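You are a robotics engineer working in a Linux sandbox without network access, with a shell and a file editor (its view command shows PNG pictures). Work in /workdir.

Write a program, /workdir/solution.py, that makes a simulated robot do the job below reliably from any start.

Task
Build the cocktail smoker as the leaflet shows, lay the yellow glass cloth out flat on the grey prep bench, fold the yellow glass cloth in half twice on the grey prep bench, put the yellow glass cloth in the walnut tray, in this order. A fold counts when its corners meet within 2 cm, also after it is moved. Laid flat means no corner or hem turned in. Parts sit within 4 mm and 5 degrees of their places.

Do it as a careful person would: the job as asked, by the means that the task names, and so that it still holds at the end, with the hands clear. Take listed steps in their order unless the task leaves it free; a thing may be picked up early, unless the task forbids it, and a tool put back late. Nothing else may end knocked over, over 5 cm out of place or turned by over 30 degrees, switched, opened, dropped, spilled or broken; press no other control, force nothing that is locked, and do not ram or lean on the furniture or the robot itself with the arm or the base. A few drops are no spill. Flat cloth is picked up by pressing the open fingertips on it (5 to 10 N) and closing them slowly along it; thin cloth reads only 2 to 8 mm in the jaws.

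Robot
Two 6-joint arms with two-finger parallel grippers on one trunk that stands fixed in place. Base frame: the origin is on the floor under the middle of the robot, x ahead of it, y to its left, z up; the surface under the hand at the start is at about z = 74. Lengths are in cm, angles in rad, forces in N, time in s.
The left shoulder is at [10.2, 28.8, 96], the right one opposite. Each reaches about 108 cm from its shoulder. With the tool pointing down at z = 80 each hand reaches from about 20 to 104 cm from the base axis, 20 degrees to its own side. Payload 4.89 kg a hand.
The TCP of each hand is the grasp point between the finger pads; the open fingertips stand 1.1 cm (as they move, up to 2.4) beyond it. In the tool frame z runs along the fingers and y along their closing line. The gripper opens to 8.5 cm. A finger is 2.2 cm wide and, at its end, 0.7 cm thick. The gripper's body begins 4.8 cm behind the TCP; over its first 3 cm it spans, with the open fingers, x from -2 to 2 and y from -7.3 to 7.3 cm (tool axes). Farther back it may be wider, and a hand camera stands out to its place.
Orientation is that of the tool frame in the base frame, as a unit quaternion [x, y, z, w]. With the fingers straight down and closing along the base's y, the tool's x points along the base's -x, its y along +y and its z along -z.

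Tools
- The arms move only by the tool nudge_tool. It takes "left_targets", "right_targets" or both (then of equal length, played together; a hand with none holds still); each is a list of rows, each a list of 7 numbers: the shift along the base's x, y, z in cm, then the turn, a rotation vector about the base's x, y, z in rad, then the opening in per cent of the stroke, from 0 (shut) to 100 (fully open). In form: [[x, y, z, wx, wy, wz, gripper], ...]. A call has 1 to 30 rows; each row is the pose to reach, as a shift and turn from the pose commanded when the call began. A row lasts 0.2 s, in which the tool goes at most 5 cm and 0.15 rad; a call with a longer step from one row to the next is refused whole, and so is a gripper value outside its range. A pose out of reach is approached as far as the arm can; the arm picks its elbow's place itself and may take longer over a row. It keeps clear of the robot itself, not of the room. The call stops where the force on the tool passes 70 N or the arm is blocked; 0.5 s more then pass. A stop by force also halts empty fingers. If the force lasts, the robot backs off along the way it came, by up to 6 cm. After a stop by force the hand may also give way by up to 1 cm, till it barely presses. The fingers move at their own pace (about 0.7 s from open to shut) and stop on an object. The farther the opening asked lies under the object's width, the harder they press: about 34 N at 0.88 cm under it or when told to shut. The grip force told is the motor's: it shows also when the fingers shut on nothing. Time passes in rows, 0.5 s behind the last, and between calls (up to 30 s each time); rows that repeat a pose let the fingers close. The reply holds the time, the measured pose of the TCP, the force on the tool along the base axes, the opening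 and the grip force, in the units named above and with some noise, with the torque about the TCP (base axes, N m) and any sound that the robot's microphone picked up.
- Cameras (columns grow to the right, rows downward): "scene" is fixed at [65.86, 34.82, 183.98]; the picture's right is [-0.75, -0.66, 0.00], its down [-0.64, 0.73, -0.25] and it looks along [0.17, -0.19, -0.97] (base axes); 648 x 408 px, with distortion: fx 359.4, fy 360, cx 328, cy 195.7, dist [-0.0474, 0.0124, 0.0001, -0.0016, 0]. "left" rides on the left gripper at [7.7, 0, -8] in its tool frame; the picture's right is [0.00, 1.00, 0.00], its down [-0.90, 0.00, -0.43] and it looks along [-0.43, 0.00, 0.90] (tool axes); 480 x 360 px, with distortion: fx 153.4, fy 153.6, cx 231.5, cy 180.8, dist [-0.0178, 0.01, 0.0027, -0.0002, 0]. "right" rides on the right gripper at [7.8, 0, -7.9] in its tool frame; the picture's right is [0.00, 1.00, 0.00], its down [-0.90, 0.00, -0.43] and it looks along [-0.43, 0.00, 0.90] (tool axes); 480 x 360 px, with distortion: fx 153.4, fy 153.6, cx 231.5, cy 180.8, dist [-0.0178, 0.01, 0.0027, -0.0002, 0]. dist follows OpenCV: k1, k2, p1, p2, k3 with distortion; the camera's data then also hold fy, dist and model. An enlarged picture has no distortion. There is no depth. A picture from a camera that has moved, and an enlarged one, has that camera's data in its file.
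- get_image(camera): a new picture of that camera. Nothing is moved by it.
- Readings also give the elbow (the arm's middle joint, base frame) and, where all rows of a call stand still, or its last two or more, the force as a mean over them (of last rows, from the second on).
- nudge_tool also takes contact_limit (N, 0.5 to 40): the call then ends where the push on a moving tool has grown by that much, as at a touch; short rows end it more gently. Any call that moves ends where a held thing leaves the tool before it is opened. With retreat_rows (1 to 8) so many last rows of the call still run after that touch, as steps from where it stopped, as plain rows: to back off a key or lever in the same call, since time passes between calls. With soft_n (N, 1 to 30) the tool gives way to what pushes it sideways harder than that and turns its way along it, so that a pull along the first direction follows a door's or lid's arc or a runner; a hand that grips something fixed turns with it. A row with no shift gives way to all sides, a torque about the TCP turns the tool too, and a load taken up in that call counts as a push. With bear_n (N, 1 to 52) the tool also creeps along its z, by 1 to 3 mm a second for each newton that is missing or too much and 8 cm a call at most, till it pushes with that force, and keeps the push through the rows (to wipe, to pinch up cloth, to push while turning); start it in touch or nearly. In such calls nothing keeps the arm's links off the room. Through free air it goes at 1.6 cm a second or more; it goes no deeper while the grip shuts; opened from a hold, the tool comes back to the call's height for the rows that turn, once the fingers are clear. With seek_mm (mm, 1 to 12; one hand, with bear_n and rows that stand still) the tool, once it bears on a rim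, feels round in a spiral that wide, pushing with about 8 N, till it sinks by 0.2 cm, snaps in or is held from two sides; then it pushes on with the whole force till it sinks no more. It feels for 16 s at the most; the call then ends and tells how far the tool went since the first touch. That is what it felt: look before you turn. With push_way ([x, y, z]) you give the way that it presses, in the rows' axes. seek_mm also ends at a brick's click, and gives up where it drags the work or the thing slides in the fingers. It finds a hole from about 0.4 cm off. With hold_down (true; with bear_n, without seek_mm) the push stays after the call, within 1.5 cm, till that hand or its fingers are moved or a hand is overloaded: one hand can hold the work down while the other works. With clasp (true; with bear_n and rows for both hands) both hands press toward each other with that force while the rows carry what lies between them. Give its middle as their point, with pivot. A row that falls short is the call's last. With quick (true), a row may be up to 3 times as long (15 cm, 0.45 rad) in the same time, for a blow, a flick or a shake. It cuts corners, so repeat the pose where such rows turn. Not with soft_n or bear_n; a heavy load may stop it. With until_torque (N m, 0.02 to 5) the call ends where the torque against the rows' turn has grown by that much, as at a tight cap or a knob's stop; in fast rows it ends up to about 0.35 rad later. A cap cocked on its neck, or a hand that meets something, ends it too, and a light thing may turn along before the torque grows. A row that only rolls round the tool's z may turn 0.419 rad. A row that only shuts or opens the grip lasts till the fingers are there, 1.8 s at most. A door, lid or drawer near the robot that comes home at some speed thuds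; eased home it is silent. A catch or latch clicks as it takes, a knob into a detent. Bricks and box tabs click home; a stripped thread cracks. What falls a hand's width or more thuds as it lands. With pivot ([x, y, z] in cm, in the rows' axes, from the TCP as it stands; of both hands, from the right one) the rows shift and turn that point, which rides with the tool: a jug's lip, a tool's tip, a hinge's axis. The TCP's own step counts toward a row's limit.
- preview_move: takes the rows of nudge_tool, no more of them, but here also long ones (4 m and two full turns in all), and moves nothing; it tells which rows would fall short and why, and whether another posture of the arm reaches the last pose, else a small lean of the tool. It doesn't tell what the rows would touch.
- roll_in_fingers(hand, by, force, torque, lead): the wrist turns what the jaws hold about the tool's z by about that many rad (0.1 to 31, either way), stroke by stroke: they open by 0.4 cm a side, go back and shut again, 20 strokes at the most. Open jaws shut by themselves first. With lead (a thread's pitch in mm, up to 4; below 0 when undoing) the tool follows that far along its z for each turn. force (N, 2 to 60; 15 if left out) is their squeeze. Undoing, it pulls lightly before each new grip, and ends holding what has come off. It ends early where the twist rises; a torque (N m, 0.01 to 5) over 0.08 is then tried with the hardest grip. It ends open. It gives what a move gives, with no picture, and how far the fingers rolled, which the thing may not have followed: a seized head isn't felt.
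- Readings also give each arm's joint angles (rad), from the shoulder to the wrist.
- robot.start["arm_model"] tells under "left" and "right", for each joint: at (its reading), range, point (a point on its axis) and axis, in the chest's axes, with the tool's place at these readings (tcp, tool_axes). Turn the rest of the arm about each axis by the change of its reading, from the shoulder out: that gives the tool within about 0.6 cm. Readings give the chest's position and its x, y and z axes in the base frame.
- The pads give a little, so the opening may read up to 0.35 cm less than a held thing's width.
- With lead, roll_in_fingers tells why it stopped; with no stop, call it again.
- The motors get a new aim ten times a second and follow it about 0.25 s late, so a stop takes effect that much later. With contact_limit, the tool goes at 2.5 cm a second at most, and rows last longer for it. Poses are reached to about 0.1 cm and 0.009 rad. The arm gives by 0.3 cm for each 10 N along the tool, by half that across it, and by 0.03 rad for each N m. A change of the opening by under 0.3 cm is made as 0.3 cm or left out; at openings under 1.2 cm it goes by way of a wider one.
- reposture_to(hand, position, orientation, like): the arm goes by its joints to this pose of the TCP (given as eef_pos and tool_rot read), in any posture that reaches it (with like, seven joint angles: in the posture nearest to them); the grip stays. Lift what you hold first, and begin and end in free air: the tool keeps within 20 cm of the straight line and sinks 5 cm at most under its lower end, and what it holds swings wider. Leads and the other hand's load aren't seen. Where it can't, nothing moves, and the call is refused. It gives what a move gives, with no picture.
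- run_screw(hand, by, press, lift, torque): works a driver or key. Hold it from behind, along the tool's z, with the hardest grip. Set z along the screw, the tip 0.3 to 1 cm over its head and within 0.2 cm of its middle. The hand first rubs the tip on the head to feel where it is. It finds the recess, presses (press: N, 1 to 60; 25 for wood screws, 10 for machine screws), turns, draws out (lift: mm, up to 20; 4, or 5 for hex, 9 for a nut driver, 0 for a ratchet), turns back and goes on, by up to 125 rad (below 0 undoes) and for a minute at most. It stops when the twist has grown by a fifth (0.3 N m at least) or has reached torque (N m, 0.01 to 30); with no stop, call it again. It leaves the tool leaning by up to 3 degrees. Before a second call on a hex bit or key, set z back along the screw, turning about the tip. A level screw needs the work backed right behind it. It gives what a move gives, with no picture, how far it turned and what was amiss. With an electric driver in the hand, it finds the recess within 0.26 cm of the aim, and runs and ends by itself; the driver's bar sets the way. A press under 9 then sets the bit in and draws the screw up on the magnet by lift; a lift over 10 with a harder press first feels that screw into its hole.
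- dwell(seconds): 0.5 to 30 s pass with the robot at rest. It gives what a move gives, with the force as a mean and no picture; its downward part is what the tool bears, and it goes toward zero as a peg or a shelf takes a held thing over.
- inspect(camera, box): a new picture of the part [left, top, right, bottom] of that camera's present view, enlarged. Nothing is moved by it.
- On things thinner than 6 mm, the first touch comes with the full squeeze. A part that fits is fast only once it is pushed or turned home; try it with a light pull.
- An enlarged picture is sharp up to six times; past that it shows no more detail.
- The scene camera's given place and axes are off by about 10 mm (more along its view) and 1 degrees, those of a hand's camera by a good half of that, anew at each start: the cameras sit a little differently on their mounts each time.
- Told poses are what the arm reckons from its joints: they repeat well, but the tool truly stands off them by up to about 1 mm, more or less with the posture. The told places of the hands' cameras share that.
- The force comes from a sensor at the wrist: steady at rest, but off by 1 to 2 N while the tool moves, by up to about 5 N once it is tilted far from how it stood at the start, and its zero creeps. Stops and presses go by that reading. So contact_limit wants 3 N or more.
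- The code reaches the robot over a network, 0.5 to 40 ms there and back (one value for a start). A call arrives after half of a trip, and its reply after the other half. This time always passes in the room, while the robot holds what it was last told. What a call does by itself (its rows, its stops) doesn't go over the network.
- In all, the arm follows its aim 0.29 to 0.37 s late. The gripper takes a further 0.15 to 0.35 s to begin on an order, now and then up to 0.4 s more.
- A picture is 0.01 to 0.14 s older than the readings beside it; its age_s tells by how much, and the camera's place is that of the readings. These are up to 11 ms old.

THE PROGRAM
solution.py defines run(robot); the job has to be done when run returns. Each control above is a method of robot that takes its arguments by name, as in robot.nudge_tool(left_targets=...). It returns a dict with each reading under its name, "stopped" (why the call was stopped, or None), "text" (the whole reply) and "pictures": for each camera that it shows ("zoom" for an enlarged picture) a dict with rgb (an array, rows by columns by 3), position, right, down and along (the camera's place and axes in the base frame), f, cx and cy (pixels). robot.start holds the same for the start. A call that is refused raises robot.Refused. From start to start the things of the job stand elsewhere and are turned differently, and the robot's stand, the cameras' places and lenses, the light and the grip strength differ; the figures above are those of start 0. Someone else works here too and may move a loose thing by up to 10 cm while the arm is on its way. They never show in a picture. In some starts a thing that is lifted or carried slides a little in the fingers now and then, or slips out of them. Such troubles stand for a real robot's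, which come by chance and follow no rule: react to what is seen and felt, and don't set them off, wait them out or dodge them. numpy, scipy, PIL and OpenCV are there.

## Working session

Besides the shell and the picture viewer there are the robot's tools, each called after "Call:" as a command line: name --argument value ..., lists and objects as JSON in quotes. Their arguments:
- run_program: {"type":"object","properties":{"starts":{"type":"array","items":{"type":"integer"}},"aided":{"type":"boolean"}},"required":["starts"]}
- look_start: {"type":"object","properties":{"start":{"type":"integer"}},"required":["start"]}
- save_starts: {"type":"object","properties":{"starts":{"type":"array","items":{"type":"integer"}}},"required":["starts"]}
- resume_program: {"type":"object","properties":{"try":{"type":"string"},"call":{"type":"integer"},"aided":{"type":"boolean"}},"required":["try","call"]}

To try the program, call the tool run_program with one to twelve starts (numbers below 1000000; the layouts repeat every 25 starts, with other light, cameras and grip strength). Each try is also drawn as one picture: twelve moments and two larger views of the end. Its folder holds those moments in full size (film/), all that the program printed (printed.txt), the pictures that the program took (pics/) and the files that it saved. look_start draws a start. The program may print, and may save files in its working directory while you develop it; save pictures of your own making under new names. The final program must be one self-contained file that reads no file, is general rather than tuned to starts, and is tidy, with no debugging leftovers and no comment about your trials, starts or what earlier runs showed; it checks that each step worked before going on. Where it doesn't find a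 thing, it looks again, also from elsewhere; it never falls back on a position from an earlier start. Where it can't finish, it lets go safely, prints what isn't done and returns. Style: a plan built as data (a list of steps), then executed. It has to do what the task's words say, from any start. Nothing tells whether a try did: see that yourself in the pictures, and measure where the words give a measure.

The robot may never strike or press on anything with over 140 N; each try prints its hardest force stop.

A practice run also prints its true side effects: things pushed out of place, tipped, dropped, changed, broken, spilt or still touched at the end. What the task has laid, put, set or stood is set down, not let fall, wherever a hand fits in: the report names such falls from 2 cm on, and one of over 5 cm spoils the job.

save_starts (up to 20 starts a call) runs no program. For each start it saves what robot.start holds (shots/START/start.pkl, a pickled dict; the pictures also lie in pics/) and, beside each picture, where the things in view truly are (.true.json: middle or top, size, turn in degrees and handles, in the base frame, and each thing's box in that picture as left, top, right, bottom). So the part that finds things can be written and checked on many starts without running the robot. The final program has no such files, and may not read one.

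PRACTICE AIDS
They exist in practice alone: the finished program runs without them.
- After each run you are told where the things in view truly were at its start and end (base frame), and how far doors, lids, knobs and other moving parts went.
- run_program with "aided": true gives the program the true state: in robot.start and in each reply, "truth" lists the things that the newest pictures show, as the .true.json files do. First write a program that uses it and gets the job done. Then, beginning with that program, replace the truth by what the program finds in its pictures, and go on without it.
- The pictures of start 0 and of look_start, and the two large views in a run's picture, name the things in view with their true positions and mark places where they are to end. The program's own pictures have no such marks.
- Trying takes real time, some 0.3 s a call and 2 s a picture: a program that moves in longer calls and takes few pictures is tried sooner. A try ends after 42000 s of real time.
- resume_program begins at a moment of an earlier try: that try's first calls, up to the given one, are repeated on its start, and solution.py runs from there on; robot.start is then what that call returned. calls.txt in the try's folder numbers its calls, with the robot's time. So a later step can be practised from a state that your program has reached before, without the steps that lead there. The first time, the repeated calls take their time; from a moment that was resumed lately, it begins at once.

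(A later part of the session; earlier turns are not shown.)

```bash
cd /workdir; cat src/a_base.py src/b_picture.py src/c_parts.py
```

```text
"""Builds the cocktail smoker, lays the glass cloth flat, folds it twice and puts it in the tray.

Lengths are in cm, angles in rad, forces in N; places are in the robot's base frame.
"""
from dataclasses import dataclass, replace
from functools import cached_property
from typing import Callable

import cv2
import numpy as np
from scipy import ndimage
from scipy.spatial.transform import Rotation

LEFT, RIGHT = HANDS = ("left", "right")
BENCH = 74.0
UP = np.array([0.0, 0.0, 1.0])
ARM_BASE = {LEFT: np.array([6.0, 42.0, 96.0]), RIGHT: np.array([6.0, -42.0, 96.0])}


class Trouble(Exception):
    """A step can't be finished."""


# ---------------------------------------------------------------- geometry

def vec(*values):
    return np.array(values, float)


def norm(v):
    return np.linalg.norm(v, axis=-1)


def unit(v):
    return v / np.maximum(norm(v), 1e-9)[..., None]


def level(v):
    """The horizontal part of a vector."""
    return vec(v[0], v[1], 0)


def at_height(point, z):
    return vec(point[0], point[1], z)


def heading(angle):
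    return vec(np.cos(angle), np.sin(angle), 0)


def bearing(v):
    return np.arctan2(v[1], v[0])


def wrap(angle, period=2 * np.pi):
    return (angle + period / 2) % period - period / 2


def angle_between(a, b):
    return np.arctan2(norm(np.cross(a, b)), a @ b)


def turn(rotation_vector):
    return Rotation.from_rotvec(rotation_vector).as_matrix()


def swing(a, b):
    """The rotation vector of the shortest turn from direction a to direction b."""
    return unit(np.cross(a, b)) * angle_between(a, b)


def leaning(angle, toward):
    """The unit vector that leans from the vertical by an angle toward a bearing."""
    return np.cos(angle) * UP + np.sin(angle) * heading(toward)


# ---------------------------------------------------------------- pictures

@dataclass
class Picture:
    """A picture without distortion; the columns of axes are its right, down and along."""
    rgb: np.ndarray
    eye: np.ndarray
    axes: np.ndarray
    f: float
    centre: np.ndarray

    @staticmethod
    def of(shot):
        axes = Rotation.from_matrix(np.column_stack([shot[k] for k in ("right", "down", "along")])).as_matrix()
        return Picture(np.asarray(shot["rgb"]), vec(*shot["position"]), axes, shot["f"], vec(shot["cx"], shot["cy"]))

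    def mounted(self, error):
        """The picture with its camera's place corrected by a shift and a turn in its own axes."""
        return replace(self, eye=self.eye + self.axes @ error[:3], axes=self.axes @ turn(error[3:]))

    def pixels(self, points):
        local = (points - self.eye) @ self.axes
        return self.centre + self.f * local[..., :2] / np.maximum(local[..., 2:], 0.1)

    def on_level(self, pixels, z):
        """Where the rays through pixels meet the height z."""
        flat = (np.asarray(pixels, float) - self.centre) / self.f
        rays = np.concatenate([flat, np.ones_like(flat[..., :1])], -1) @ self.axes.T
        return self.eye + rays * (z - self.eye[2]) / rays[..., 2:]

    def shows(self, points):
        pixels = self.pixels(points)
        return ((pixels > 1) & (pixels < np.array(self.rgb.shape[1::-1]) - 2)).all(-1)

    @cached_property
    def edges(self):
        """Thin edges, each as its strength (0 to 1) times the unit vector of twice its bearing."""
        smooth = cv2.GaussianBlur(np.sqrt(self.rgb.astype(np.float32) + 10), (0, 0), 1.0)
        dx, dy = (cv2.Sobel(smooth, cv2.CV_32F, i, 1 - i) / 8 for i in (1, 0))
        tensor = np.dstack([(dx * dx - dy * dy).mean(2), (2 * dx * dy).mean(2)])
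        soft = np.hypot(*(cv2.GaussianBlur(d, (0, 0), 3.5) for d in (dx, dy)))
        crisp = np.sqrt(norm(tensor)) - np.sqrt((soft ** 2).mean(2))
        faint = max(0.04, 4 * np.sqrt(np.median(norm(tensor))))
        dx, dy = ((d * 30 / faint).astype(np.int16) for d in (dx, dy))
        strength = (cv2.Canny(dx, dy, 20, 30, L2gradient=True) > 0) * (crisp / faint - 0.4).clip(0, 1)
        return (unit(tensor) * strength[..., None]).astype(np.float32)

    @cached_property
    def shades(self):
        """Lightness, red over green and green over blue, as logarithms."""
        log = np.log(cv2.GaussianBlur(self.rgb.astype(np.float32), (0, 0), 0.8) + 4)
        return np.dstack([log.mean(2), log[..., 0] - log[..., 1], log[..., 1] - log[..., 2]])

    @cached_property
    def tints(self):
        """The shades against the grey of the bench, for a picture that shows mostly bench."""
        return self.shades - np.median(self.shades[::4, ::4], axis=(0, 1))


def sample(image, pixels):
    """An image's values at a grid of pixels; zero outside it."""
    return cv2.remap(image, pixels.astype(np.float32), None, cv2.INTER_LINEAR)


def mosaic(plain, tiles):
    """Joins enlarged pictures of one view, at the exposure of that view's plain picture."""
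    f = tiles[0].f
    corners = np.array([((vec(*t.rgb.shape[1::-1]) - 1) * k - t.centre) * f / t.f for t in tiles for k in (0, 1)])
    centre = -corners.min(0)
    size = (corners.max(0) + centre).astype(int)
    grid = np.dstack(np.meshgrid(np.arange(size[0]), np.arange(size[1]))) - centre
    joined = sample(plain.rgb.astype(np.float32), grid * plain.f / f + plain.centre)
    for tile in tiles:
        pixels = grid * tile.f / f + tile.centre
        inside = ((pixels >= 0) & (pixels <= vec(*tile.rgb.shape[1::-1]) - 1)).all(-1)
        values = sample(tile.rgb.astype(np.float32), pixels)[inside]
        joined[inside] = values * np.median(joined[inside][::7] / (values[::7] + 1), axis=0)
    return replace(tiles[0], rgb=joined.clip(0, 255).astype(np.uint8), centre=centre)


# ---------------------------------------------------------------- the smoker's parts, and finding them

@dataclass(frozen=True)
class Part:
    """A turned part. Its profile lists corners (radius, height, rounding), up the outside first.
    From above it shows as a ring or disc (inner radius, outer radius, height) of pixels that have its looks,
    and it counts as found where close pictures show the share proof of its outline."""
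    name: str
    profile: tuple
    spot: tuple
    looks: Callable
    proof: float

    @property
    def height(self):
        return max(corner[1] for corner in self.profile)

    @property
    def radius(self):
        return max(corner[0] for corner in self.profile)

    @cached_property
    def solid(self):
        """Its section, a little thinned, by height and radius in cells of 0.1 mm."""
        mask = np.zeros((1000, 1000), np.uint8)
        cv2.fillPoly(mask, [np.round(100 * np.array(self.profile)[:, :2]).astype(np.int32) + [0, 100]], 1)
        return ndimage.distance_transform_edt(mask) > 2 + 42 * max(corner[2] for corner in self.profile)


@dataclass
class Pose:
    """Where a part is; support is the share of its outline that the pictures show there."""
    foot: np.ndarray
    axis: np.ndarray
    support: float = 0.0

    def at(self, height):
        return self.foot + height * self.axis

    @property
    def tilt(self):
        return angle_between(self.axis, UP)


def golden(light, red, yellow):
    return yellow > 0.25


def dark_line(light, red, yellow):
    return (ndimage.grey_closing(light, 9) - light > 0.25) & (yellow < 0.2)


def oaken(light, red, yellow):
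    return (red > 0.2) & (yellow > 0.15) & (yellow < 0.6)


def glinting(light, red, yellow):
    contrast = ndimage.maximum_filter(light, 9) - ndimage.minimum_filter(light, 9)
    return (contrast / 0.4).clip(0, 1) * (yellow < 0.06) * (red < 0.06)


def dark_brown(light, red, yellow):
    return (light < -0.3) & (red > 0.06) & (yellow < 0.18)


RING = Part("slate's ring", ((3.28, 0, 0), (3.28, 0.79, 0), (3.1, 0.8, 0), (2.9, 0.56, 0), (2.9, 0, 0)),
            (2.8, 3.4, 2.1), golden, 0.8)
GLASS = Part("glass", ((2.8, 0.08, 0), (2.85, 7.42, 0), (2.61, 7.48, 0), (2.56, 1.0, 0), (0, 1.0, 0), (0, 0, 0)),
             (2.4, 3.0, 8.0), dark_line, 0.6)
TOP = Part("oak top", ((2.45, 0, 0), (2.45, 0.8, 0), (3.6, 0.8, 0), (3.6, 1.8, 0.2), (2.1, 1.82, 0),
                       (2.1, 4.2, 0.15), (1.42, 4.2, 0), (1.28, 4.02, 0), (1.28, 0, 0)),
           (0, 3.6, 2.7), oaken, 0.6)
CUP = Part("burner cup", ((1.05, 0, 0), (1.2, 0.17, 0), (1.2, 1.6, 0), (1.6, 1.58, 0), (1.6, 2.7, 0), (1.33, 2.7, 0),
                          (1.33, 1.9, 0), (1.03, 1.7, 0), (1.03, 0.2, 0), (0, 0.2, 0), (0, 0, 0)),
           (0, 1.6, 2.8), glinting, 0.6)
LID = Part("lid", ((2.24, 0, 0), (2.25, 1.96, 0.3), (0, 2.0, 0), (0, 1.3, 0), (1.8, 1.3, 0), (1.8, 0, 0)),
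           (0, 2.3, 1.9), dark_brown, 0.65)


COARSE, FINE = (0.4, 0.2, 0.12), (0.12, 0.06, 0.03)


def outline(part, pose, eye):
    """Points and directions of the part's edges and silhouettes that can be seen from eye."""
    toward = eye - pose.foot
    side = unit(np.cross(pose.axis, toward + 1e-6))
    frame = np.column_stack([np.cross(side, pose.axis), side, pose.axis])
    eye = toward @ frame
    points, directions = [], []
    for (radius, z, rounding), (next_radius, next_z, _) in zip(part.profile, part.profile[1:] + part.profile[:1]):
        angles = np.linspace(0, 2 * np.pi, int(20 * radius), endpoint=False)
        radial = np.column_stack([np.cos(angles), np.sin(angles), 0 * angles])
        along = np.cross(UP, radial)
        core = (radius - rounding) * radial + (z - rounding) * UP
        graze = unit(np.cross(along, eye - core))
        slope = (graze * (radial + UP)).sum(1, keepdims=True)
        points.append(core + rounding * np.where(np.abs(slope) >= 1, graze * np.sign(slope), unit(radial + UP)))
        directions.append(along)
        if abs(next_radius - radius) < 0.1 and radius < eye[0]:
            heights = np.arange(z + 0.15, next_z - 0.1, 0.3)[:, None] * UP
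            for angle in np.arccos(radius / eye[0]) * vec(1, -1):
                points.append(radius * heading(angle) + heights)
                directions.append(np.tile(UP, (len(heights), 1)))
    points, directions = np.concatenate(points), np.concatenate(directions)
    rays = points[:, None] + unit(eye - points)[:, None] * np.arange(0.1, 8, 0.15)[:, None]
    cells = (100 * np.stack([rays[..., 2] + 1, norm(rays[..., :2])])).astype(int).clip(0, 999)
    seen = ~part.solid[cells[0], cells[1]].any(1)
    return pose.foot + points[seen] @ frame.T, directions[seen] @ frame.T


def edge_offsets(picture, points, directions, blur):
    """For each point, the direction in which it moves across its edge in the picture,
    how far the picture's edge lies off that way, and how clearly it shows."""
    rays = points - picture.eye
    across = unit(np.cross(directions, rays))
    pixels = picture.pixels(points)
    tangent = unit(picture.pixels(points + 0.01 * directions) - pixels)
    normal = tangent[:, ::-1] * [1, -1]
    pixels_per_cm = ((picture.pixels(points + 0.01 * across) - pixels) * normal).sum(1) / 0.01
    width = max(1.2, blur * np.median(np.abs(pixels_per_cm)))
    steps = np.arange(-int(2.5 * width), int(2.5 * width) + 1)
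    edges = sample(picture.edges, pixels[:, None] + steps[:, None] * normal[:, None])
    twice = np.column_stack([normal[:, 0] ** 2 - normal[:, 1] ** 2, 2 * normal[:, 0] * normal[:, 1]])
    agreement = (unit(edges) * twice[:, None]).sum(2).clip(0) ** 4
    weights = norm(edges) * agreement * np.exp(-0.5 * (steps / width) ** 2)
    total = weights.sum(1)
    return across, weights @ steps / (total + 1e-6) / pixels_per_cm, np.minimum(total / 0.6, 1)


def fit(part, pictures, pose, blurs=FINE, tilting=True, floor=0.0):
    """Draws a pose onto the edges in the pictures, from coarse to fine; what lies below floor is hidden."""
    support = 0.0
    for blur in np.repeat(blurs, 4):
        middle = pose.at(part.height / 2)
        rows, offsets, weights = [], [], []
        for picture in pictures:
            points, directions = outline(part, pose, picture.eye)
            bare = points[:, 2] > floor
            seen = picture.shows(points) & bare
            if seen.sum() < 0.4 * bare.sum() + 10:
                return replace(pose, support=0.0)
            across, offset, weight = edge_offsets(picture, points[seen], directions[seen], blur)
            rows.append(np.hstack([across, np.cross(points[seen] - middle, across) * tilting]))
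            offsets.append(offset)
            weights.append(weight)
        rows, offsets, weights = (np.concatenate(x) for x in (rows, offsets, weights))
        step = np.linalg.solve(rows.T * weights @ rows + 0.3 * np.eye(6), rows.T * weights @ offsets)
        axis = turn(step[3:]) @ pose.axis
        support = weights.mean()
        pose = Pose(middle + step[:3] - axis * part.height / 2, axis)
    return replace(pose, support=support)


def spots(part, picture, count):
    """The places within the left arm's reach that look most like the part, each with how much it does."""
    inner, outer, height = part.spot
    cell = 0.15
    x, y = np.meshgrid(np.arange(52, 112, cell), np.arange(-10, 90, cell), indexing="ij")
    grid = np.dstack([x, y, np.full_like(x, BENCH + height)])
    likeness = sample(part.looks(*np.moveaxis(picture.tints, 2, 0)).astype(np.float32), picture.pixels(grid))
    r = norm(np.dstack(np.mgrid[-40:41, -40:41])) * cell
    on, off = (r >= inner) & (r < outer), (r < inner - 0.6) | (r > outer + 0.6) & (r < outer + 1.8)
    response = cv2.filter2D(likeness, -1, on / on.sum() - off / off.sum())
    response *= picture.shows(grid) & (norm((grid - ARM_BASE[LEFT])[..., :2]) < 103)
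    peaks = (response == ndimage.maximum_filter(response, 25)) & (response > 0.06)
    best = np.argsort(-response[peaks])[:count]
    return zip(grid[peaks][best], response[peaks][best])


def attitudes(part):
    """The axes from which a fit starts: upright, leaning on an edge, and lying."""
    lying = np.radians(76) if part is CUP else np.pi / 2
    around = np.arange(8) * np.pi / 4
    return [UP] + [leaning(0.3, a) for a in around[::2]] + [leaning(lying, a) for a in around] * (part in (CUP, GLASS))


def lowest_point(part, pose):
    return min(pose.at(z)[2] - radius * np.sin(pose.tilt) for radius, z, _ in part.profile)


def resting(part, axis, picture, point, height):
    """The part on the bench with that axis, so that the picture shows its axis at that height on point."""
    z = BENCH + 0.45 - lowest_point(part, Pose(-height * axis, axis))
    return Pose(picture.on_level(picture.pixels(point), z) - height * axis, axis)


def best_fit(part, pictures, guesses, floor=0.0):
    """The best pose that the guesses lead to."""
    tilting, blurs = part is not RING, np.array(COARSE) * min(1, part.radius / 2.5)
    rough = sorted((fit(part, pictures, guess, blurs, tilting, floor) for guess in guesses), key=lambda p: -p.support)
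    return max((fit(part, pictures, pose, FINE, tilting, floor) for pose in rough[:4] + guesses[:1]),
               key=lambda pose: pose.support)


def search(part, pictures):
    """Likely poses of a part anywhere on the bench, best first."""
    found = []
    for picture in pictures:
        for point, likeness in spots(part, picture, 3):
            if part is RING:
                pose = best_fit(part, [picture], [Pose(point - part.height * UP, UP)])
            else:
                height = min(part.spot[2] - 0.5, part.height)
                guesses = [resting(part, axis, picture, point, height) for axis in attitudes(part)]
                pose = best_fit(part, [p for p in pictures if p.shows(point)], guesses)
            if pose.support > 0.5 * part.proof:
                found.append((pose.support * likeness ** 0.5, pose))
    poses = [pose for _, pose in sorted(found, key=lambda entry: -entry[0])]
    return [pose for i, pose in enumerate(poses) if all(norm(pose.foot - other.foot) > 3 for other in poses[:i])]


def mount_error(pictures, rings):
    """The error of a hand camera's mount that reconciles where its pictures show one and the same ring.
    Also gives the ring's pose and the largest disagreement left, in cm."""
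    rows, values = [], []
    for picture, ring in zip(pictures, rings):
        seen = (ring.at(RING.height) - picture.eye) @ picture.axes
        trust = np.eye(3) - 0.85 * np.outer(unit(seen), unit(seen))
        rows.append(trust @ np.column_stack([np.eye(3), np.cross(np.eye(3), seen).T, -picture.axes.T, seen]))
        values.append(-trust @ (seen + picture.eye @ picture.axes))
    rows, values = np.vstack(rows), np.concatenate(values)
    keep_small = np.diag([0.025] * 3 + [2.0] * 3 + [0] * 3 + [5.0])
    solution = np.linalg.solve(rows.T @ rows + keep_small ** 2, rows.T @ values)
    return solution[:6], Pose(solution[6:9] - RING.height * UP, UP), np.abs(rows @ solution - values).max()
```

```bash
cd /workdir; cat src/d_arms.py src/e_smoker.py
```

```text
# ---------------------------------------------------------------- the arms

STROKE = 8.5
FINGERS_DOWN = np.diag([-1.0, 1.0, -1.0])
CLEAR_HEIGHT = BENCH + 20


def finger_length(opening):
    """How far the fingertips stand beyond the TCP."""
    return 2.4 - 1.3 * ((opening - 0.5) / 8) ** 2


@dataclass(frozen=True)
class Aim:
    """A pose of the tool: fingers down, turned by yaw, then leaned by a horizontal rotation vector."""
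    tcp: np.ndarray
    yaw: float = 0.0
    lean: np.ndarray = (0.0, 0.0, 0.0)

    @staticmethod
    def of(tcp, axes, yaw_near=0.0):
        lean = swing(-UP, axes[:, 2])
        yaw = bearing(-turn(-lean) @ axes[:, 0])
        return Aim(tcp, yaw_near + wrap(yaw - yaw_near), lean)

    @cached_property
    def axes(self):
        return turn(self.lean) @ turn(self.yaw * UP) @ FINGERS_DOWN

    def point(self, local):
        return self.tcp + local @ self.axes.T

    def moved(self, shift):
        return replace(self, tcp=self.tcp + shift)

    def raised_to(self, z):
        return self.moved(max(0, z - self.tcp[2]) * UP)

    def toward(self, other, share):
        mix = [(1 - share) * np.asarray(a) + share * np.asarray(b)
               for a, b in ((self.tcp, other.tcp), (self.yaw, other.yaw), (self.lean, other.lean))]
        return Aim(*mix)


def spare_reach(hand, aim):
    """How much farther the arm could stretch, or its wrist sink toward the bench, with the tool at this aim."""
    wrist = aim.point(vec(0, 0, -24.2)) - ARM_BASE[hand]
    outward = heading(bearing(wrist) + np.arcsin(min(1, 13.4 / norm(wrist[:2]))) * (1 if hand == LEFT else -1))
    wrist = wrist - 10 * unit(np.cross(aim.axes[:, 2], np.cross(UP, outward)))
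    stretch = 81.7 - np.hypot(wrist @ outward, wrist[2])
    x, _, z = ARM_BASE[hand] + wrist
    return min(stretch, max(z - (BENCH + 10), 47 - x))


def within_reach(hand, aim, pivot=0.0, spare=1.0, level_jaws=False):
    """The aim, leaned outward about a point on the tool's axis as little as the arm needs;
    with level_jaws only about the jaws' closing line."""
    pivot = vec(0, 0, pivot)
    outward = np.cross(-UP, unit(level(aim.tcp - ARM_BASE[hand])))
    if level_jaws:
        outward = aim.axes[:, 1] * np.sign(aim.axes[:, 1] @ outward)
    for angle in np.arange(0, 0.8 if level_jaws else 1.2, 0.02):
        axes = turn(angle * outward) @ aim.axes
        leaned = Aim.of(aim.point(pivot) - axes @ pivot, axes, aim.yaw)
        if spare_reach(hand, leaned) > spare:
            return leaned
    raise Trouble(f"the {hand} hand can't reach {np.round(aim.tcp)}")


class Arms:
    """The robot's two hands and their cameras."""

    def __init__(self, robot):
        self.robot = robot
        self.aim, self.opening, self.force = {}, {}, {}
        self.read(robot.start)
        self.grip = dict(self.opening)
        self.mount = {hand: np.zeros(6) for hand in HANDS}
        self.cameras = {}
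        for hand in HANDS:
            picture, aim = self.plain(hand), self.aim[hand]
            self.cameras[hand] = replace(picture, eye=(picture.eye - aim.tcp) @ aim.axes, axes=aim.axes.T @ picture.axes)

    def read(self, reply):
        for hand, sign in zip(HANDS, (1, -1)):
            joints = reply[f"{hand}_joint angles"]
            axes = Rotation.from_quat(reply[f"{hand}_tool_rot"]).as_matrix()
            self.aim[hand] = Aim.of(vec(*reply[f"{hand}_eef_pos"]), axes, sign * (joints[6] - joints[0]))
            self.opening[hand] = reply[f"{hand}_opening"]
            self.force[hand] = vec(*reply.get(f"{hand}_mean force", reply[f"{hand}_contact_force"]))

    def play(self, rows, **options):
        """Plays rows (aim, opening) for each hand named; tells why they were stopped, if they were."""
        for first in range(0, max(map(len, rows.values())), 30):
            targets = {}
            for hand, all_rows in rows.items():
                start = self.aim[hand] if first == 0 else all_rows[first - 1][0]
                targets[f"{hand}_targets"] = [
                    [*map(float, aim.tcp - start.tcp),
                     *map(float, Rotation.from_matrix(aim.axes @ start.axes.T).as_rotvec()),
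                     float(np.clip(100 * opening / STROKE, 0, 100))]
                    for aim, opening in all_rows[first:first + 30]]
                self.grip[hand] = all_rows[first:first + 30][-1][1]
            reply = self.robot.nudge_tool(**targets, **options)
            self.read(reply)
            if reply["stopped"]:
                return reply["stopped"]
        return None

    def follow(self, way, pace=4.0, rest=1, **options):
        """Moves through a list of {hand: aim} at pace cm a row; tells why it was stopped, if it was."""
        last = {hand: self.aim[hand] for hand in way[0]}
        rows = {hand: [] for hand in last}
        for goals in way:
            count = int(np.ceil(max(max(norm(goal.tcp - last[hand].tcp) / pace, 0.01,
                                        np.hypot(goal.yaw - last[hand].yaw, norm(np.subtract(goal.lean, last[hand].lean))) / 0.12)
                                    for hand, goal in goals.items())))
            for hand, goal in goals.items():
                rows[hand] += [(last[hand].toward(goal, (i + 1) / count), self.grip[hand]) for i in range(count)]
            last = goals
        return self.play({hand: r + r[-1:] * rest for hand, r in rows.items()}, **options)

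    def move(self, hand, *aims, **options):
        return self.follow([{hand: aim} for aim in aims], **options)

    def travel(self, hand, aim, height=CLEAR_HEIGHT, pace=4.0):
        """Goes to an aim over everything lower than the TCP at that height."""
        ends = [within_reach(hand, end.raised_to(height), spare=0.3) for end in (self.aim[hand], aim)]
        return self.move(hand, *ends, aim, pace=pace, rest=2)

    def feel(self, hand, aim, pace, force=4.0):
        """Moves toward an aim till something is touched; tells how far short of it the hand is."""
        self.move(hand, aim, pace=pace, rest=0, contact_limit=force)
        return norm(aim.tcp - self.aim[hand].tcp)

    def jaws(self, opening, *hands):
        self.play({hand: [(self.aim[hand], opening)] for hand in hands})

    def press(self, aims, force, openings):
        """Bears down with the fingertips while the hands follow {hand: aims} and the jaws those openings."""
        return self.play({hand: list(zip(way, openings)) for hand, way in aims.items()},
                         bear_n=force, push_way=[0, 0, -1])

    def plain(self, hand):
        return Picture.of(self.robot.get_image(camera=hand)["pictures"][hand])

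    def zoom(self, hand, box):
        return Picture.of(self.robot.inspect(camera=hand, box=[int(x) for x in box])["pictures"]["zoom"])

    def camera(self, hand):
        """The hand's camera as it stands, without a new picture."""
        camera, aim = self.cameras[hand], self.aim[hand]
        return replace(camera, eye=aim.point(camera.eye), axes=aim.axes @ camera.axes).mounted(self.mount[hand])

    def close_up(self, hand, point, radius):
        """An enlarged picture of what lies within radius of a point."""
        camera = self.camera(hand)
        half = camera.f * radius / max(norm(point - camera.eye) - radius / 2, 1)
        size = vec(*camera.rgb.shape[1::-1])
        middle = camera.pixels(point).clip(20, size - 20)
        return self.zoom(hand, [*(middle - half).clip(0), *np.minimum(middle + half, size)]).mounted(self.mount[hand])

    def overview(self, hand):
        """A sharp picture of all that the camera sees above the fingers."""
        height, width = self.cameras[hand].rgb.shape[:2]
        tiles = [self.zoom(hand, vec(column, row, column + 1, row + 1) * np.tile([width, height], 2) / 3)
                 for row in range(2) for column in range(3)]
        return mosaic(self.plain(hand), tiles).mounted(self.mount[hand])

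    def viewpoint(self, hand, point, distance, toward, slant, pitch, roll=0.0):
        """The aim from which the camera sees a point from that distance, looking toward a bearing at a slant
        from the vertical, with the tool pitched and rolled so much; both slant more where reach is short."""
        for more in np.arange(0, 1, 0.05):
            lean = -(pitch + more) * heading(toward + np.pi / 2) + roll * heading(toward)
            eye = point + distance * leaning(slant + more, toward + np.pi)
            aim = Aim(eye - Aim(eye, toward, lean).axes @ self.cameras[hand].eye, toward, lean)
            if spare_reach(hand, aim) > 1:
                return aim
        raise Trouble(f"the {hand} camera can't get near {np.round(point)}")


# ---------------------------------------------------------------- building the smoker

@dataclass(frozen=True)
class Fitting:
    """How a part goes onto its base: its foot's height over the base's foot when seated, the width
    and height at which the jaws hold it, and how far the fingertips pass that place."""
    part: Part
    base: Part
    seat: float
    width: float
    grip_height: float
    depth: float


SLATE_RADIUS, SLATE_THICKNESS = 8.5, 1.4
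OVERVIEWS = (Aim(vec(82, 34, 105)), Aim(vec(84, 54, 105)), Aim(vec(82, 22, 104), 1.2), Aim(vec(82, 56, 104), -1.2))
RING_VIEWS = ((24, 0, 0.1, -0.2, 0), (20, -1.5, 0.35, 0.05, 0.25), (20, 1.5, 0.35, 0.05, -0.25),
              (20, 0, 0.7, 0.17, 0), (30, 0, 0, 0, 0))


def hand_shape(opening):
    """The hand as balls (x, y, z, radius) in the tool frame."""
    half, tip = opening / 2, finger_length(opening)
    finger = [(x, half + 0.35, z, 0.4) for x in (-0.8, 0, 0.8) for z in (tip - 0.4, tip - 1.6)]
    finger += [(0, half + 1.0, -2, 1.3), (0, half + 1.6, -4.2, 1.6), (0, 5.3, -6.5, 2.2), (0, 1.8, -6.8, 2.2)]
    body = [(0, 0, -11, 4.5), (0, 0, -17, 5), (4.5, 0, -9.5, 2.5), (7.7, 0, -9, 2.8)]
    return np.array(finger + [(x, -y, z, r) for x, y, z, r in finger] + body)


def distance_to_cylinder(points, pose, radius, height):
    z = (points - pose.foot) @ pose.axis
    r = norm(points - pose.foot - z[:, None] * pose.axis)
    return np.hypot((r - radius).clip(0), (np.abs(z - height / 2) - height / 2).clip(0))


class Smoker:
    """Stacks the smoker's parts on the slate with the left hand."""

    def __init__(self, arms):
        self.arms = arms
        self.poses = {}
        self.taken_at = None

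    # Seeing

    def overviews(self, aims):
        pictures = []
        for aim in aims:
            self.arms.travel(LEFT, aim)
            pictures.append(self.arms.overview(LEFT))
        return pictures

    def survey(self):
        """Finds the slate, trues the camera's mount on its ring and notes where the other parts are."""
        for aims in (OVERVIEWS[:2], OVERVIEWS[2:], OVERVIEWS[:2]):
            pictures = self.overviews(aims)
            if any(self.true_camera(ring) for ring in search(RING, pictures)[:2]):
                pictures = [picture.mounted(self.arms.mount[LEFT]) for picture in pictures]
                for part in (GLASS, TOP, CUP, LID):
                    for pose in search(part, pictures)[:1]:
                        self.poses[part] = pose
                return
        raise Trouble("the slate wasn't found")

    def true_camera(self, ring):
        pictures, rings = [], []
        point = at_height(ring.foot, BENCH + SLATE_THICKNESS + RING.height)
        for view in RING_VIEWS:
            self.arms.travel(LEFT, self.arms.viewpoint(LEFT, point, *view), BENCH + 13)
            pictures.append(self.arms.close_up(LEFT, point, 6))
            rings += search(RING, pictures[-1:])[:1]
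            if len(rings) < len(pictures) or rings[-1].support < RING.proof:
                return False
        error, ring, disagreement = mount_error(pictures, rings)
        if disagreement < 0.12:
            self.arms.mount[LEFT], self.poses[RING] = error, ring
        return disagreement < 0.12

    def floor_under(self, pose):
        """The height below which a part with this pose is hidden by the parts that it sits in."""
        return max([0] + [other.at(part.height)[2] - 0.3 for part, other in self.poses.items()
                          if norm(level(other.foot - pose.foot)) < 1.5 and other.foot[2] < pose.foot[2] - 1])

    def examine(self, part, guess):
        """The part's pose from two close views of where it is thought to be, or None if it isn't there."""
        middle = guess.at(part.height / 2)
        pictures = []
        for side in (0.7, -0.7) if self.arms.aim[LEFT].yaw > 0 else (-0.7, 0.7):
            aim = self.arms.viewpoint(LEFT, middle, 23 + part.height / 2, side, 0.35, 0.05)
            self.arms.travel(LEFT, within_reach(LEFT, aim.raised_to(self.clear_height())), self.clear_height())
            pictures.append(self.arms.close_up(LEFT, middle, part.radius + part.height / 4 + 1.5))
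        axes = [guess.axis] + (attitudes(part) if part is not RING else [])
        floor = self.floor_under(guess)
        pose = best_fit(part, pictures, [Pose(middle - axis * part.height / 2, axis) for axis in axes], floor)
        if pose.tilt < 0.07:
            upright = Pose(pose.at(part.height / 2) - UP * part.height / 2, UP)
            pose = fit(part, pictures, upright, FINE[1:], False, floor)
        return pose if pose.support > part.proof else None

    def locate(self, part):
        """Looks where the part was last, then over the whole bench, then over it from elsewhere."""
        for aims in ((), OVERVIEWS[:2], OVERVIEWS[2:], OVERVIEWS[:2]):
            guesses = search(part, self.overviews(aims))[:3] if aims else [self.poses[part]] if part in self.poses else []
            for guess in guesses:
                pose = self.examine(part, guess)
                if pose:
                    self.poses[part] = pose
                    return pose
            self.poses.pop(part, None)
        raise Trouble(f"the {part.name} wasn't found")

    def stays(self, part):
        """Whether one more picture from where the hand stands shows the part where it was."""
        known = self.poses[part]
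        picture = self.arms.close_up(LEFT, known.at(part.height / 2), part.radius + part.height / 4 + 1)
        seen = fit(part, [picture], known, (0.2, *FINE), False, self.floor_under(known))
        return seen.support > 0.75 * part.proof and norm(level(seen.foot - known.foot)) < 0.25

    # Planning

    def clear_height(self):
        """The TCP's height at which the hand, with what it holds, passes over all the parts."""
        tops = [max(pose.at(part.height)[2], BENCH + 8.5) for part, pose in self.poses.items()]
        return max(tops + [BENCH + 8.5]) + (4.5 if self.arms.opening[LEFT] > 8 else 9)

    def clearance(self, aim, opening, part):
        """The gap between the hand and the other parts, the bench, and whatever stands behind the parts."""
        shape = hand_shape(opening)
        points = aim.point(shape[:, :3])
        gaps = [distance_to_cylinder(points, pose, other.radius, other.height)
                for other, pose in self.poses.items() if other is not part]
        slate = Pose(self.poses[RING].at(-SLATE_THICKNESS), UP)
        gaps += [distance_to_cylinder(points, slate, SLATE_RADIUS, SLATE_THICKNESS) + 0.8,
                 points[:, 2] - BENCH + 0.8, max(100, self.poses[part].foot[0] + 7) - points[:, 0]]
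        return (np.array(gaps) - shape[:, 3]).min()

    def plan_grasp(self, fitting, pose):
        """The aim and opening to take the part across its axis, as nearly along it as reach and neighbours allow."""
        opening = min(STROKE, fitting.width + 2)
        across = unit(np.cross(pose.axis, heading(bearing(pose.axis) + 1e-3) if pose.tilt < 0.5 else UP))
        choices = []
        for spin in np.arange(24) * np.pi / 12:
            closing = turn(spin * pose.axis) @ across
            for skew in np.arange(-10, 11) * 0.14:
                fingers = turn(skew * closing) @ -pose.axis
                tcp = pose.at(fitting.grip_height) + (fitting.depth - finger_length(fitting.width)) * fingers
                aim = Aim.of(tcp, np.column_stack([np.cross(closing, fingers), closing, fingers]))
                if abs(aim.yaw) > 2.4 or norm(aim.lean) > 0.7 or abs(closing[2]) > 0.15:
                    continue
                if min(spare_reach(LEFT, aim), spare_reach(LEFT, aim.moved(-5 * fingers))) < 0.5:
                    continue
                gap = self.clearance(aim, opening, fitting.part)
                cost = 3 * abs(skew) + 1.5 * norm(aim.lean) + 8 * norm(aim.lean) ** 3 + 0.3 * abs(aim.yaw)
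                if gap > 0:
                    choices.append((cost + 4 * abs(closing[2]) + 2 * max(0, 1.5 - gap) ** 2, aim))
        return min(choices, key=lambda choice: choice[0], default=(0, None))[1], opening

    def seat_of(self, fitting):
        return self.poses[fitting.base].at(fitting.seat)

    def plan_placing(self, fitting, held):
        """The aim that seats the part upright; held is its pose in the tool frame."""
        now = self.arms.aim[LEFT]
        upright = turn(swing(now.axes @ held.axis, UP)) @ now.axes
        choices = []
        for spin in np.arange(-12, 12) * np.pi / 12:
            axes = turn(spin * UP) @ upright
            aim = Aim.of(self.seat_of(fitting) - axes @ held.foot, axes)
            if abs(aim.yaw) < 2.6 and spare_reach(LEFT, aim.moved(5 * UP)) > 2:
                choices.append((0.2 * abs(aim.yaw - now.yaw) + 0.25 * abs(aim.yaw) - 3 * axes[0, 2], aim))
        if not choices:
            raise Trouble(f"the {fitting.part.name} can't be turned upright over its place")
        return min(choices, key=lambda choice: choice[0])[1]

    # Handling

    def holds(self, fitting):
        return abs(self.arms.opening[LEFT] - fitting.width) < 0.45

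    def let_go(self, opening):
        """Opens the jaws and draws the fingers back from between the parts."""
        arms = self.arms
        arms.jaws(opening, LEFT)
        away = unit(UP - arms.aim[LEFT].axes[:, 2])
        arms.move(LEFT, within_reach(LEFT, arms.aim[LEFT].moved(6 * away), spare=0.2), pace=2)
        arms.jaws(STROKE, LEFT)

    def pick(self, fitting, pose):
        """Takes the part; gives its pose in the tool frame, or None if it wasn't got."""
        arms, part = self.arms, fitting.part
        aim, opening = self.plan_grasp(fitting, pose)
        if aim is None:
            del self.poses[part]
            return None
        back = -aim.axes[:, 2]
        arms.travel(LEFT, aim.moved(5 * back), self.clear_height())
        arms.jaws(opening, LEFT)
        if self.stays(part) and arms.feel(LEFT, aim, 0.5) < 0.8 and self.stays(part):
            if norm(aim.tcp - arms.aim[LEFT].tcp) > 0.25:
                arms.move(LEFT, arms.aim[LEFT].moved(0.3 * back))
            arms.jaws(0, LEFT)
            if self.holds(fitting):
                aim = self.taken_at = arms.aim[LEFT]
                foot, axis = (pose.foot - aim.tcp) @ aim.axes, pose.axis @ aim.axes
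                return Pose(foot * [1, 0, 1], unit(axis * [1, 0, 1]))
        self.let_go(opening)
        return None

    def place(self, fitting, held):
        """Carries the part to its base and lowers it till it bears there. Ends early if it slips out."""
        arms, part, base = self.arms, fitting.part, fitting.base
        mouth = base.height - fitting.seat
        others = [pose.at(other.height)[2] for other, pose in self.poses.items() if other is not part]
        height = max(others) + 2 + norm(held.foot)
        arms.move(LEFT, arms.aim[LEFT].moved(1.5 * UP), pace=0.8, rest=0)
        for attempt in range(4):
            aim = self.plan_placing(fitting, held)
            if self.holds(fitting):
                arms.travel(LEFT, aim.moved((mouth + 2.5) * UP + 7 * heading(aim.yaw)), height, pace=3)
            if not self.holds(fitting):
                return
            if norm(aim.lean) < 0.5 and not self.stays(base):
                self.locate(base)
                continue
            arms.move(LEFT, aim.moved((mouth + 2.5) * UP), aim.moved((mouth + 1.2) * UP), pace=2, rest=2)
            if not self.holds(fitting):
                return
            arms.move(LEFT, aim.moved((mouth + 0.8) * UP), rest=2)
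            short = arms.feel(LEFT, aim.moved(-0.4 * UP), 0.2) - 0.4
            if short < 0.6 * mouth or attempt == 3:
                break
            arms.move(LEFT, aim.moved((mouth + 2.5) * UP), pace=1)
        self.poses[part] = Pose(self.seat_of(fitting), UP)
        self.let_go(fitting.width + 1.6)

    def put_back(self):
        """Sets a part that is still in the hand down where it was taken."""
        arms = self.arms
        if arms.grip[LEFT] == 0 and arms.opening[LEFT] > 2:
            arms.travel(LEFT, self.taken_at.moved(2 * UP), self.clear_height(), pace=3)
            arms.feel(LEFT, self.taken_at.moved(-0.4 * UP), 0.3)
            self.let_go(min(STROKE, arms.opening[LEFT] + 1.6))

    def is_seated(self, fitting, pose):
        offset = pose.foot - self.seat_of(fitting)
        return norm(offset[:2]) < 0.35 and abs(offset[2]) < 0.3 and pose.tilt < 0.07

    def add(self, fitting):
        """Puts a part on its base, and again till it is seen to sit there."""
        for _ in range(7):
            pose = self.locate(fitting.part)
            if self.is_seated(fitting, pose):
                return
            held = self.pick(fitting, pose)
            if held:
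                self.place(fitting, held)
                self.arms.jaws(STROKE, LEFT)
        raise Trouble(f"the {fitting.part.name} doesn't sit on the {fitting.base.name}")
```

```bash
cd /workdir; cat src/f_view.py; cat dev/sum.sh
```

```text
# ---------------------------------------------------------------- seeing the cloth and the tray

CLOTH = vec(39.5, 27.3)
TRAY, TRAY_SEEN_AT = vec(31.0, 25.0), BENCH + 2
QUADRANTS = np.array([(1, 1), (-1, 1), (-1, -1), (1, -1)])


@dataclass(frozen=True)
class Box:
    """A rectangle on the bench; its long side, size[0], runs along its bearing."""
    middle: np.ndarray
    bearing: float
    size: np.ndarray

    @property
    def axes(self):
        return np.array([heading(self.bearing), heading(self.bearing + np.pi / 2)])

    @property
    def corners(self):
        return self.middle + QUADRANTS * self.size / 2 @ self.axes

    def excess(self, points):
        """How far points lie outside the rectangle; below zero inside it."""
        return (np.abs((points - self.middle) @ self.axes.T) - self.size / 2).max(-1)


@dataclass(frozen=True)
class Corner:
    """A corner of an outline, the bearing into the cloth there, and how unlike a hemmed corner it is."""
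    point: np.ndarray
    inward: float
    flaw: float


@dataclass(frozen=True)
class Outline:
    """The cloth's outline from above, as evenly spaced points in anticlockwise order."""
    rim: np.ndarray
    SPACING = 0.1

    @staticmethod
    def through(points):
        points = ndimage.gaussian_filter1d(points, 1.0, axis=0, mode="wrap")
        points = np.vstack([points, points[:1]])
        run = np.concatenate([[0], np.cumsum(norm(np.diff(points, axis=0)))])
        steps = np.arange(0, run[-1], Outline.SPACING)
        outline = Outline(np.column_stack([np.interp(steps, run, values) for values in points.T]))
        return outline if outline.area > 0 else Outline(outline.rim[::-1])

    @cached_property
    def area(self):
        return np.cross(self.rim, np.roll(self.rim, -1, 0))[:, 2].sum() / 2

    @cached_property
    def box(self):
        """The rectangle along which most of the outline runs."""
        steps = np.roll(self.rim, -10, 0) - np.roll(self.rim, 10, 0)
        outward = bearing(steps.T) - np.pi / 2
        angle = np.angle(np.exp(4j * outward).sum()) / 4
        sides = np.round((outward - angle) / (np.pi / 2)) % 4
        normals = [heading(angle + side * np.pi / 2) for side in range(4)]
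        reach = vec(*(np.median(self.rim[sides == side] @ normal) for side, normal in enumerate(normals)))
        size = reach[:2] + reach[2:]
        return Box(reach @ normals / 2 + BENCH * UP, wrap(angle + np.pi / 2 * size.argmax(), np.pi), np.sort(size)[::-1])

    @cached_property
    def misfit(self):
        """How far the outline strays from its box at the most, or stays away from a corner of it."""
        return max(np.abs(self.box.excess(self.rim)).max(), norm(self.box.corners[:, None] - self.rim).min(1).max())

    def bends(self):
        """For each sharp bend: where its straightened sides meet, their directions, and how crooked they are."""
        count = len(self.rim)
        back, on = (np.roll(self.rim, steps, 0) - self.rim for steps in (25, -25))
        angles = np.arctan2(np.cross(on, back)[:, 2], (on * back).sum(1)) % (2 * np.pi)
        for i in np.flatnonzero((angles == ndimage.minimum_filter1d(angles, 30, mode="wrap")) & (angles < 2.3)):
            runs = [self.rim[(i + sign * np.arange(5, 33)) % count] for sign in (-1, 1)]
            middles = [run.mean(0) for run in runs]
            sides = [unit(np.linspace(-1, 1, len(run)) @ run) for run in runs]
            crooked = max(np.cross(run, side)[:, 2].std() for run, side in zip(runs, sides))
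            sine = np.cross(*sides)[2]
            if sine < -0.5:
                yield middles[0] + sides[0] * np.cross(middles[1] - middles[0], sides[1])[2] / sine, sides, crooked


class TopView:
    """A picture redrawn as a map of one level over the bench."""
    CELL = 0.15
    X, Y = np.arange(48, 112, CELL), np.arange(-70, 70, CELL)

    def __init__(self, picture, z=BENCH + 0.2):
        self.grid = np.dstack([*np.meshgrid(self.X, self.Y, indexing="ij"), np.full((len(self.X), len(self.Y)), z)])
        self.seen = picture.shows(self.grid)
        self.light, self.red, self.yellow = np.moveaxis(sample(picture.shades, picture.pixels(self.grid)), 2, 0)
        self.dye = self.yellow - 1.3 * self.red
        self.dye -= np.percentile(self.dye[self.seen], 45)
        self.cloth = (self.dye > 0.2) & self.seen

    def values(self, shade, points):
        return sample(shade, (points[..., [1, 0]] - vec(self.Y[0], self.X[0])) / self.CELL)

    @cached_property
    def corners(self):
        """The outline's bends, those first that look most like a hemmed corner which lies flat and free."""
        corners, steps = [], np.arange(0.5, 3.6, self.CELL)
        for point, sides, crooked in self.outline.bends() if self.outline else ():
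            patch = point + steps[:, None, None] * sides[0] + steps[:, None] * sides[1]
            faded = np.median(self.dye[self.cloth]) - self.values(self.dye, patch).min()
            flaws = (abs(angle_between(*sides) - np.pi / 2) / 0.45, crooked / 0.06,
                     self.values(self.light, patch).std() / 0.03, faded / 0.25)
            corners.append(Corner(point, bearing(sum(sides)), sum(flaws)))
        return sorted(corners, key=lambda corner: corner.flaw)

    @cached_property
    def outline(self):
        """The outline of the largest yellow patch, if there is one of some size."""
        contours = cv2.findContours(self.cloth.astype(np.uint8), cv2.RETR_EXTERNAL, cv2.CHAIN_APPROX_NONE)[0]
        columns, rows = max(contours, key=cv2.contourArea, default=np.zeros((1, 1, 2), int))[:, 0].T
        outline = Outline.through(at_height(self.grid[0, 0], BENCH) + self.CELL * np.column_stack([rows, columns, 0 * rows]))
        return outline if len(rows) > 200 and outline.area > 60 else None

    def far_end(self, guess, width):
        """The middle of the far end of a piece so wide, and the piece's bearing, if that end lies near a guess."""
        rim = self.outline.rim - guess if self.outline else np.zeros((0, 3))
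        end = rim[(np.abs(rim[:, 1]) < 0.3 * width) & (np.abs(rim[:, 0]) < 5)]
        if len(end) * Outline.SPACING < 0.5 * width:
            return None
        slope, x = np.polyfit(end[:, 1], end[:, 0], 1)
        side = rim[(np.abs(rim[:, 1] - width / 2) < 4) & (np.abs(rim[:, 0] - x + 4.5) < 2.5)]
        if len(side) * Outline.SPACING < 3:
            return None
        y = np.median(side[:, 1] + slope * (side[:, 0] - x)) - width / 2
        return guess + vec(x + slope * y, y, 0), -slope

    def free_strip(self, y):
        """The bench's near edge, and the span of y round that one in which nothing but the cloth lies."""
        red, yellow = (shade - np.median(shade[self.seen & ~self.cloth]) for shade in (self.red, self.yellow))
        wooden = (red > 0.07) & (yellow < 2.5 * red) & self.seen
        taken = ndimage.binary_opening(wooden & ~ndimage.binary_dilation(self.cloth, iterations=12), iterations=2)
        band = np.abs(self.Y - y) < 12
        floor = taken[:, band].sum(1) > 0.5 * self.seen[:, band].sum(1)
        edge = self.X[floor & (self.X < 70)].max(initial=55)
        blocked = self.Y[taken[(self.X > edge + 3) & (self.X < edge + CLOTH[0] + 3)].sum(0) > 6]
        return edge, blocked[blocked < y].max(initial=y - 25), blocked[blocked > y].min(initial=y + 25)

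    def tray(self, edge):
        """The tray's box, if a walnut patch of its size shows beyond the bench's near edge; the cloth may hide some."""
        step, on_bench = 2, self.seen & (self.X > edge + 0.5)[:, None]
        bare = on_bench & ~self.cloth & (self.light > np.percentile(self.light[on_bench & ~self.cloth], 65))
        red, yellow = (shade - np.median(shade[bare]) for shade in (self.red, self.yellow))
        walnut = (red > 0.09) & (red < 0.55) & (yellow > 0) & (yellow < red + 0.1)
        walnut = np.where(ndimage.binary_dilation(self.cloth, iterations=3), 0.7, walnut) * on_bench
        walnut = walnut[::step, ::step].astype(np.float32)
        offsets = np.dstack([*np.mgrid[-80:81, -80:81], np.zeros((161, 161))]) * step * self.CELL
        fits = []
        for angle in np.radians(np.arange(-90, 90, 3)):
            outside = Box(0, angle, TRAY).excess(offsets)
            on, off = np.clip(-outside, 0, 1), np.clip(outside, 0, 1) * (outside < 2.5)
            response = cv2.filter2D(walnut, -1, on / on.sum() - off / off.sum(), borderType=cv2.BORDER_CONSTANT)
            fits.append((response.max(), angle, self.grid[::step, ::step].reshape(-1, 3)[response.argmax()]))
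        likeness, angle, middle = max(fits, key=lambda entry: entry[0])
        return Box(at_height(middle, BENCH), angle, TRAY) if likeness > 0.55 else None
#!/bin/bash
for r in /workdir/runs/$1_*; do echo "== ${r##*/}"; grep -E "\] +(ARMGAP|STACKGAP|STOP|SOUND|RAISE|PLACE|PINCH|SPREAD|AREA|PUTDOWN|TURNED|SHOVE|FLAT|TRAY|FACES|FOLD|STOWED|SMOKER)|Error" $r/log.txt | sed -E 's/^\[ *([0-9]*) #[0-9]*\] *//; s/  +/ /g; s/\[ /[/g; s/^SLIDE.*/sl/; s/Rumpled.*//; s/^PUTDOWN.*/PD/; s/^(PINCH) (.)[a-z]* ([0-9.]+) *(c[0-9.@]*)?.*/p\2\3\4/' | cut -c1-${2:-100} | tr '\n' ';' ; echo; done
```

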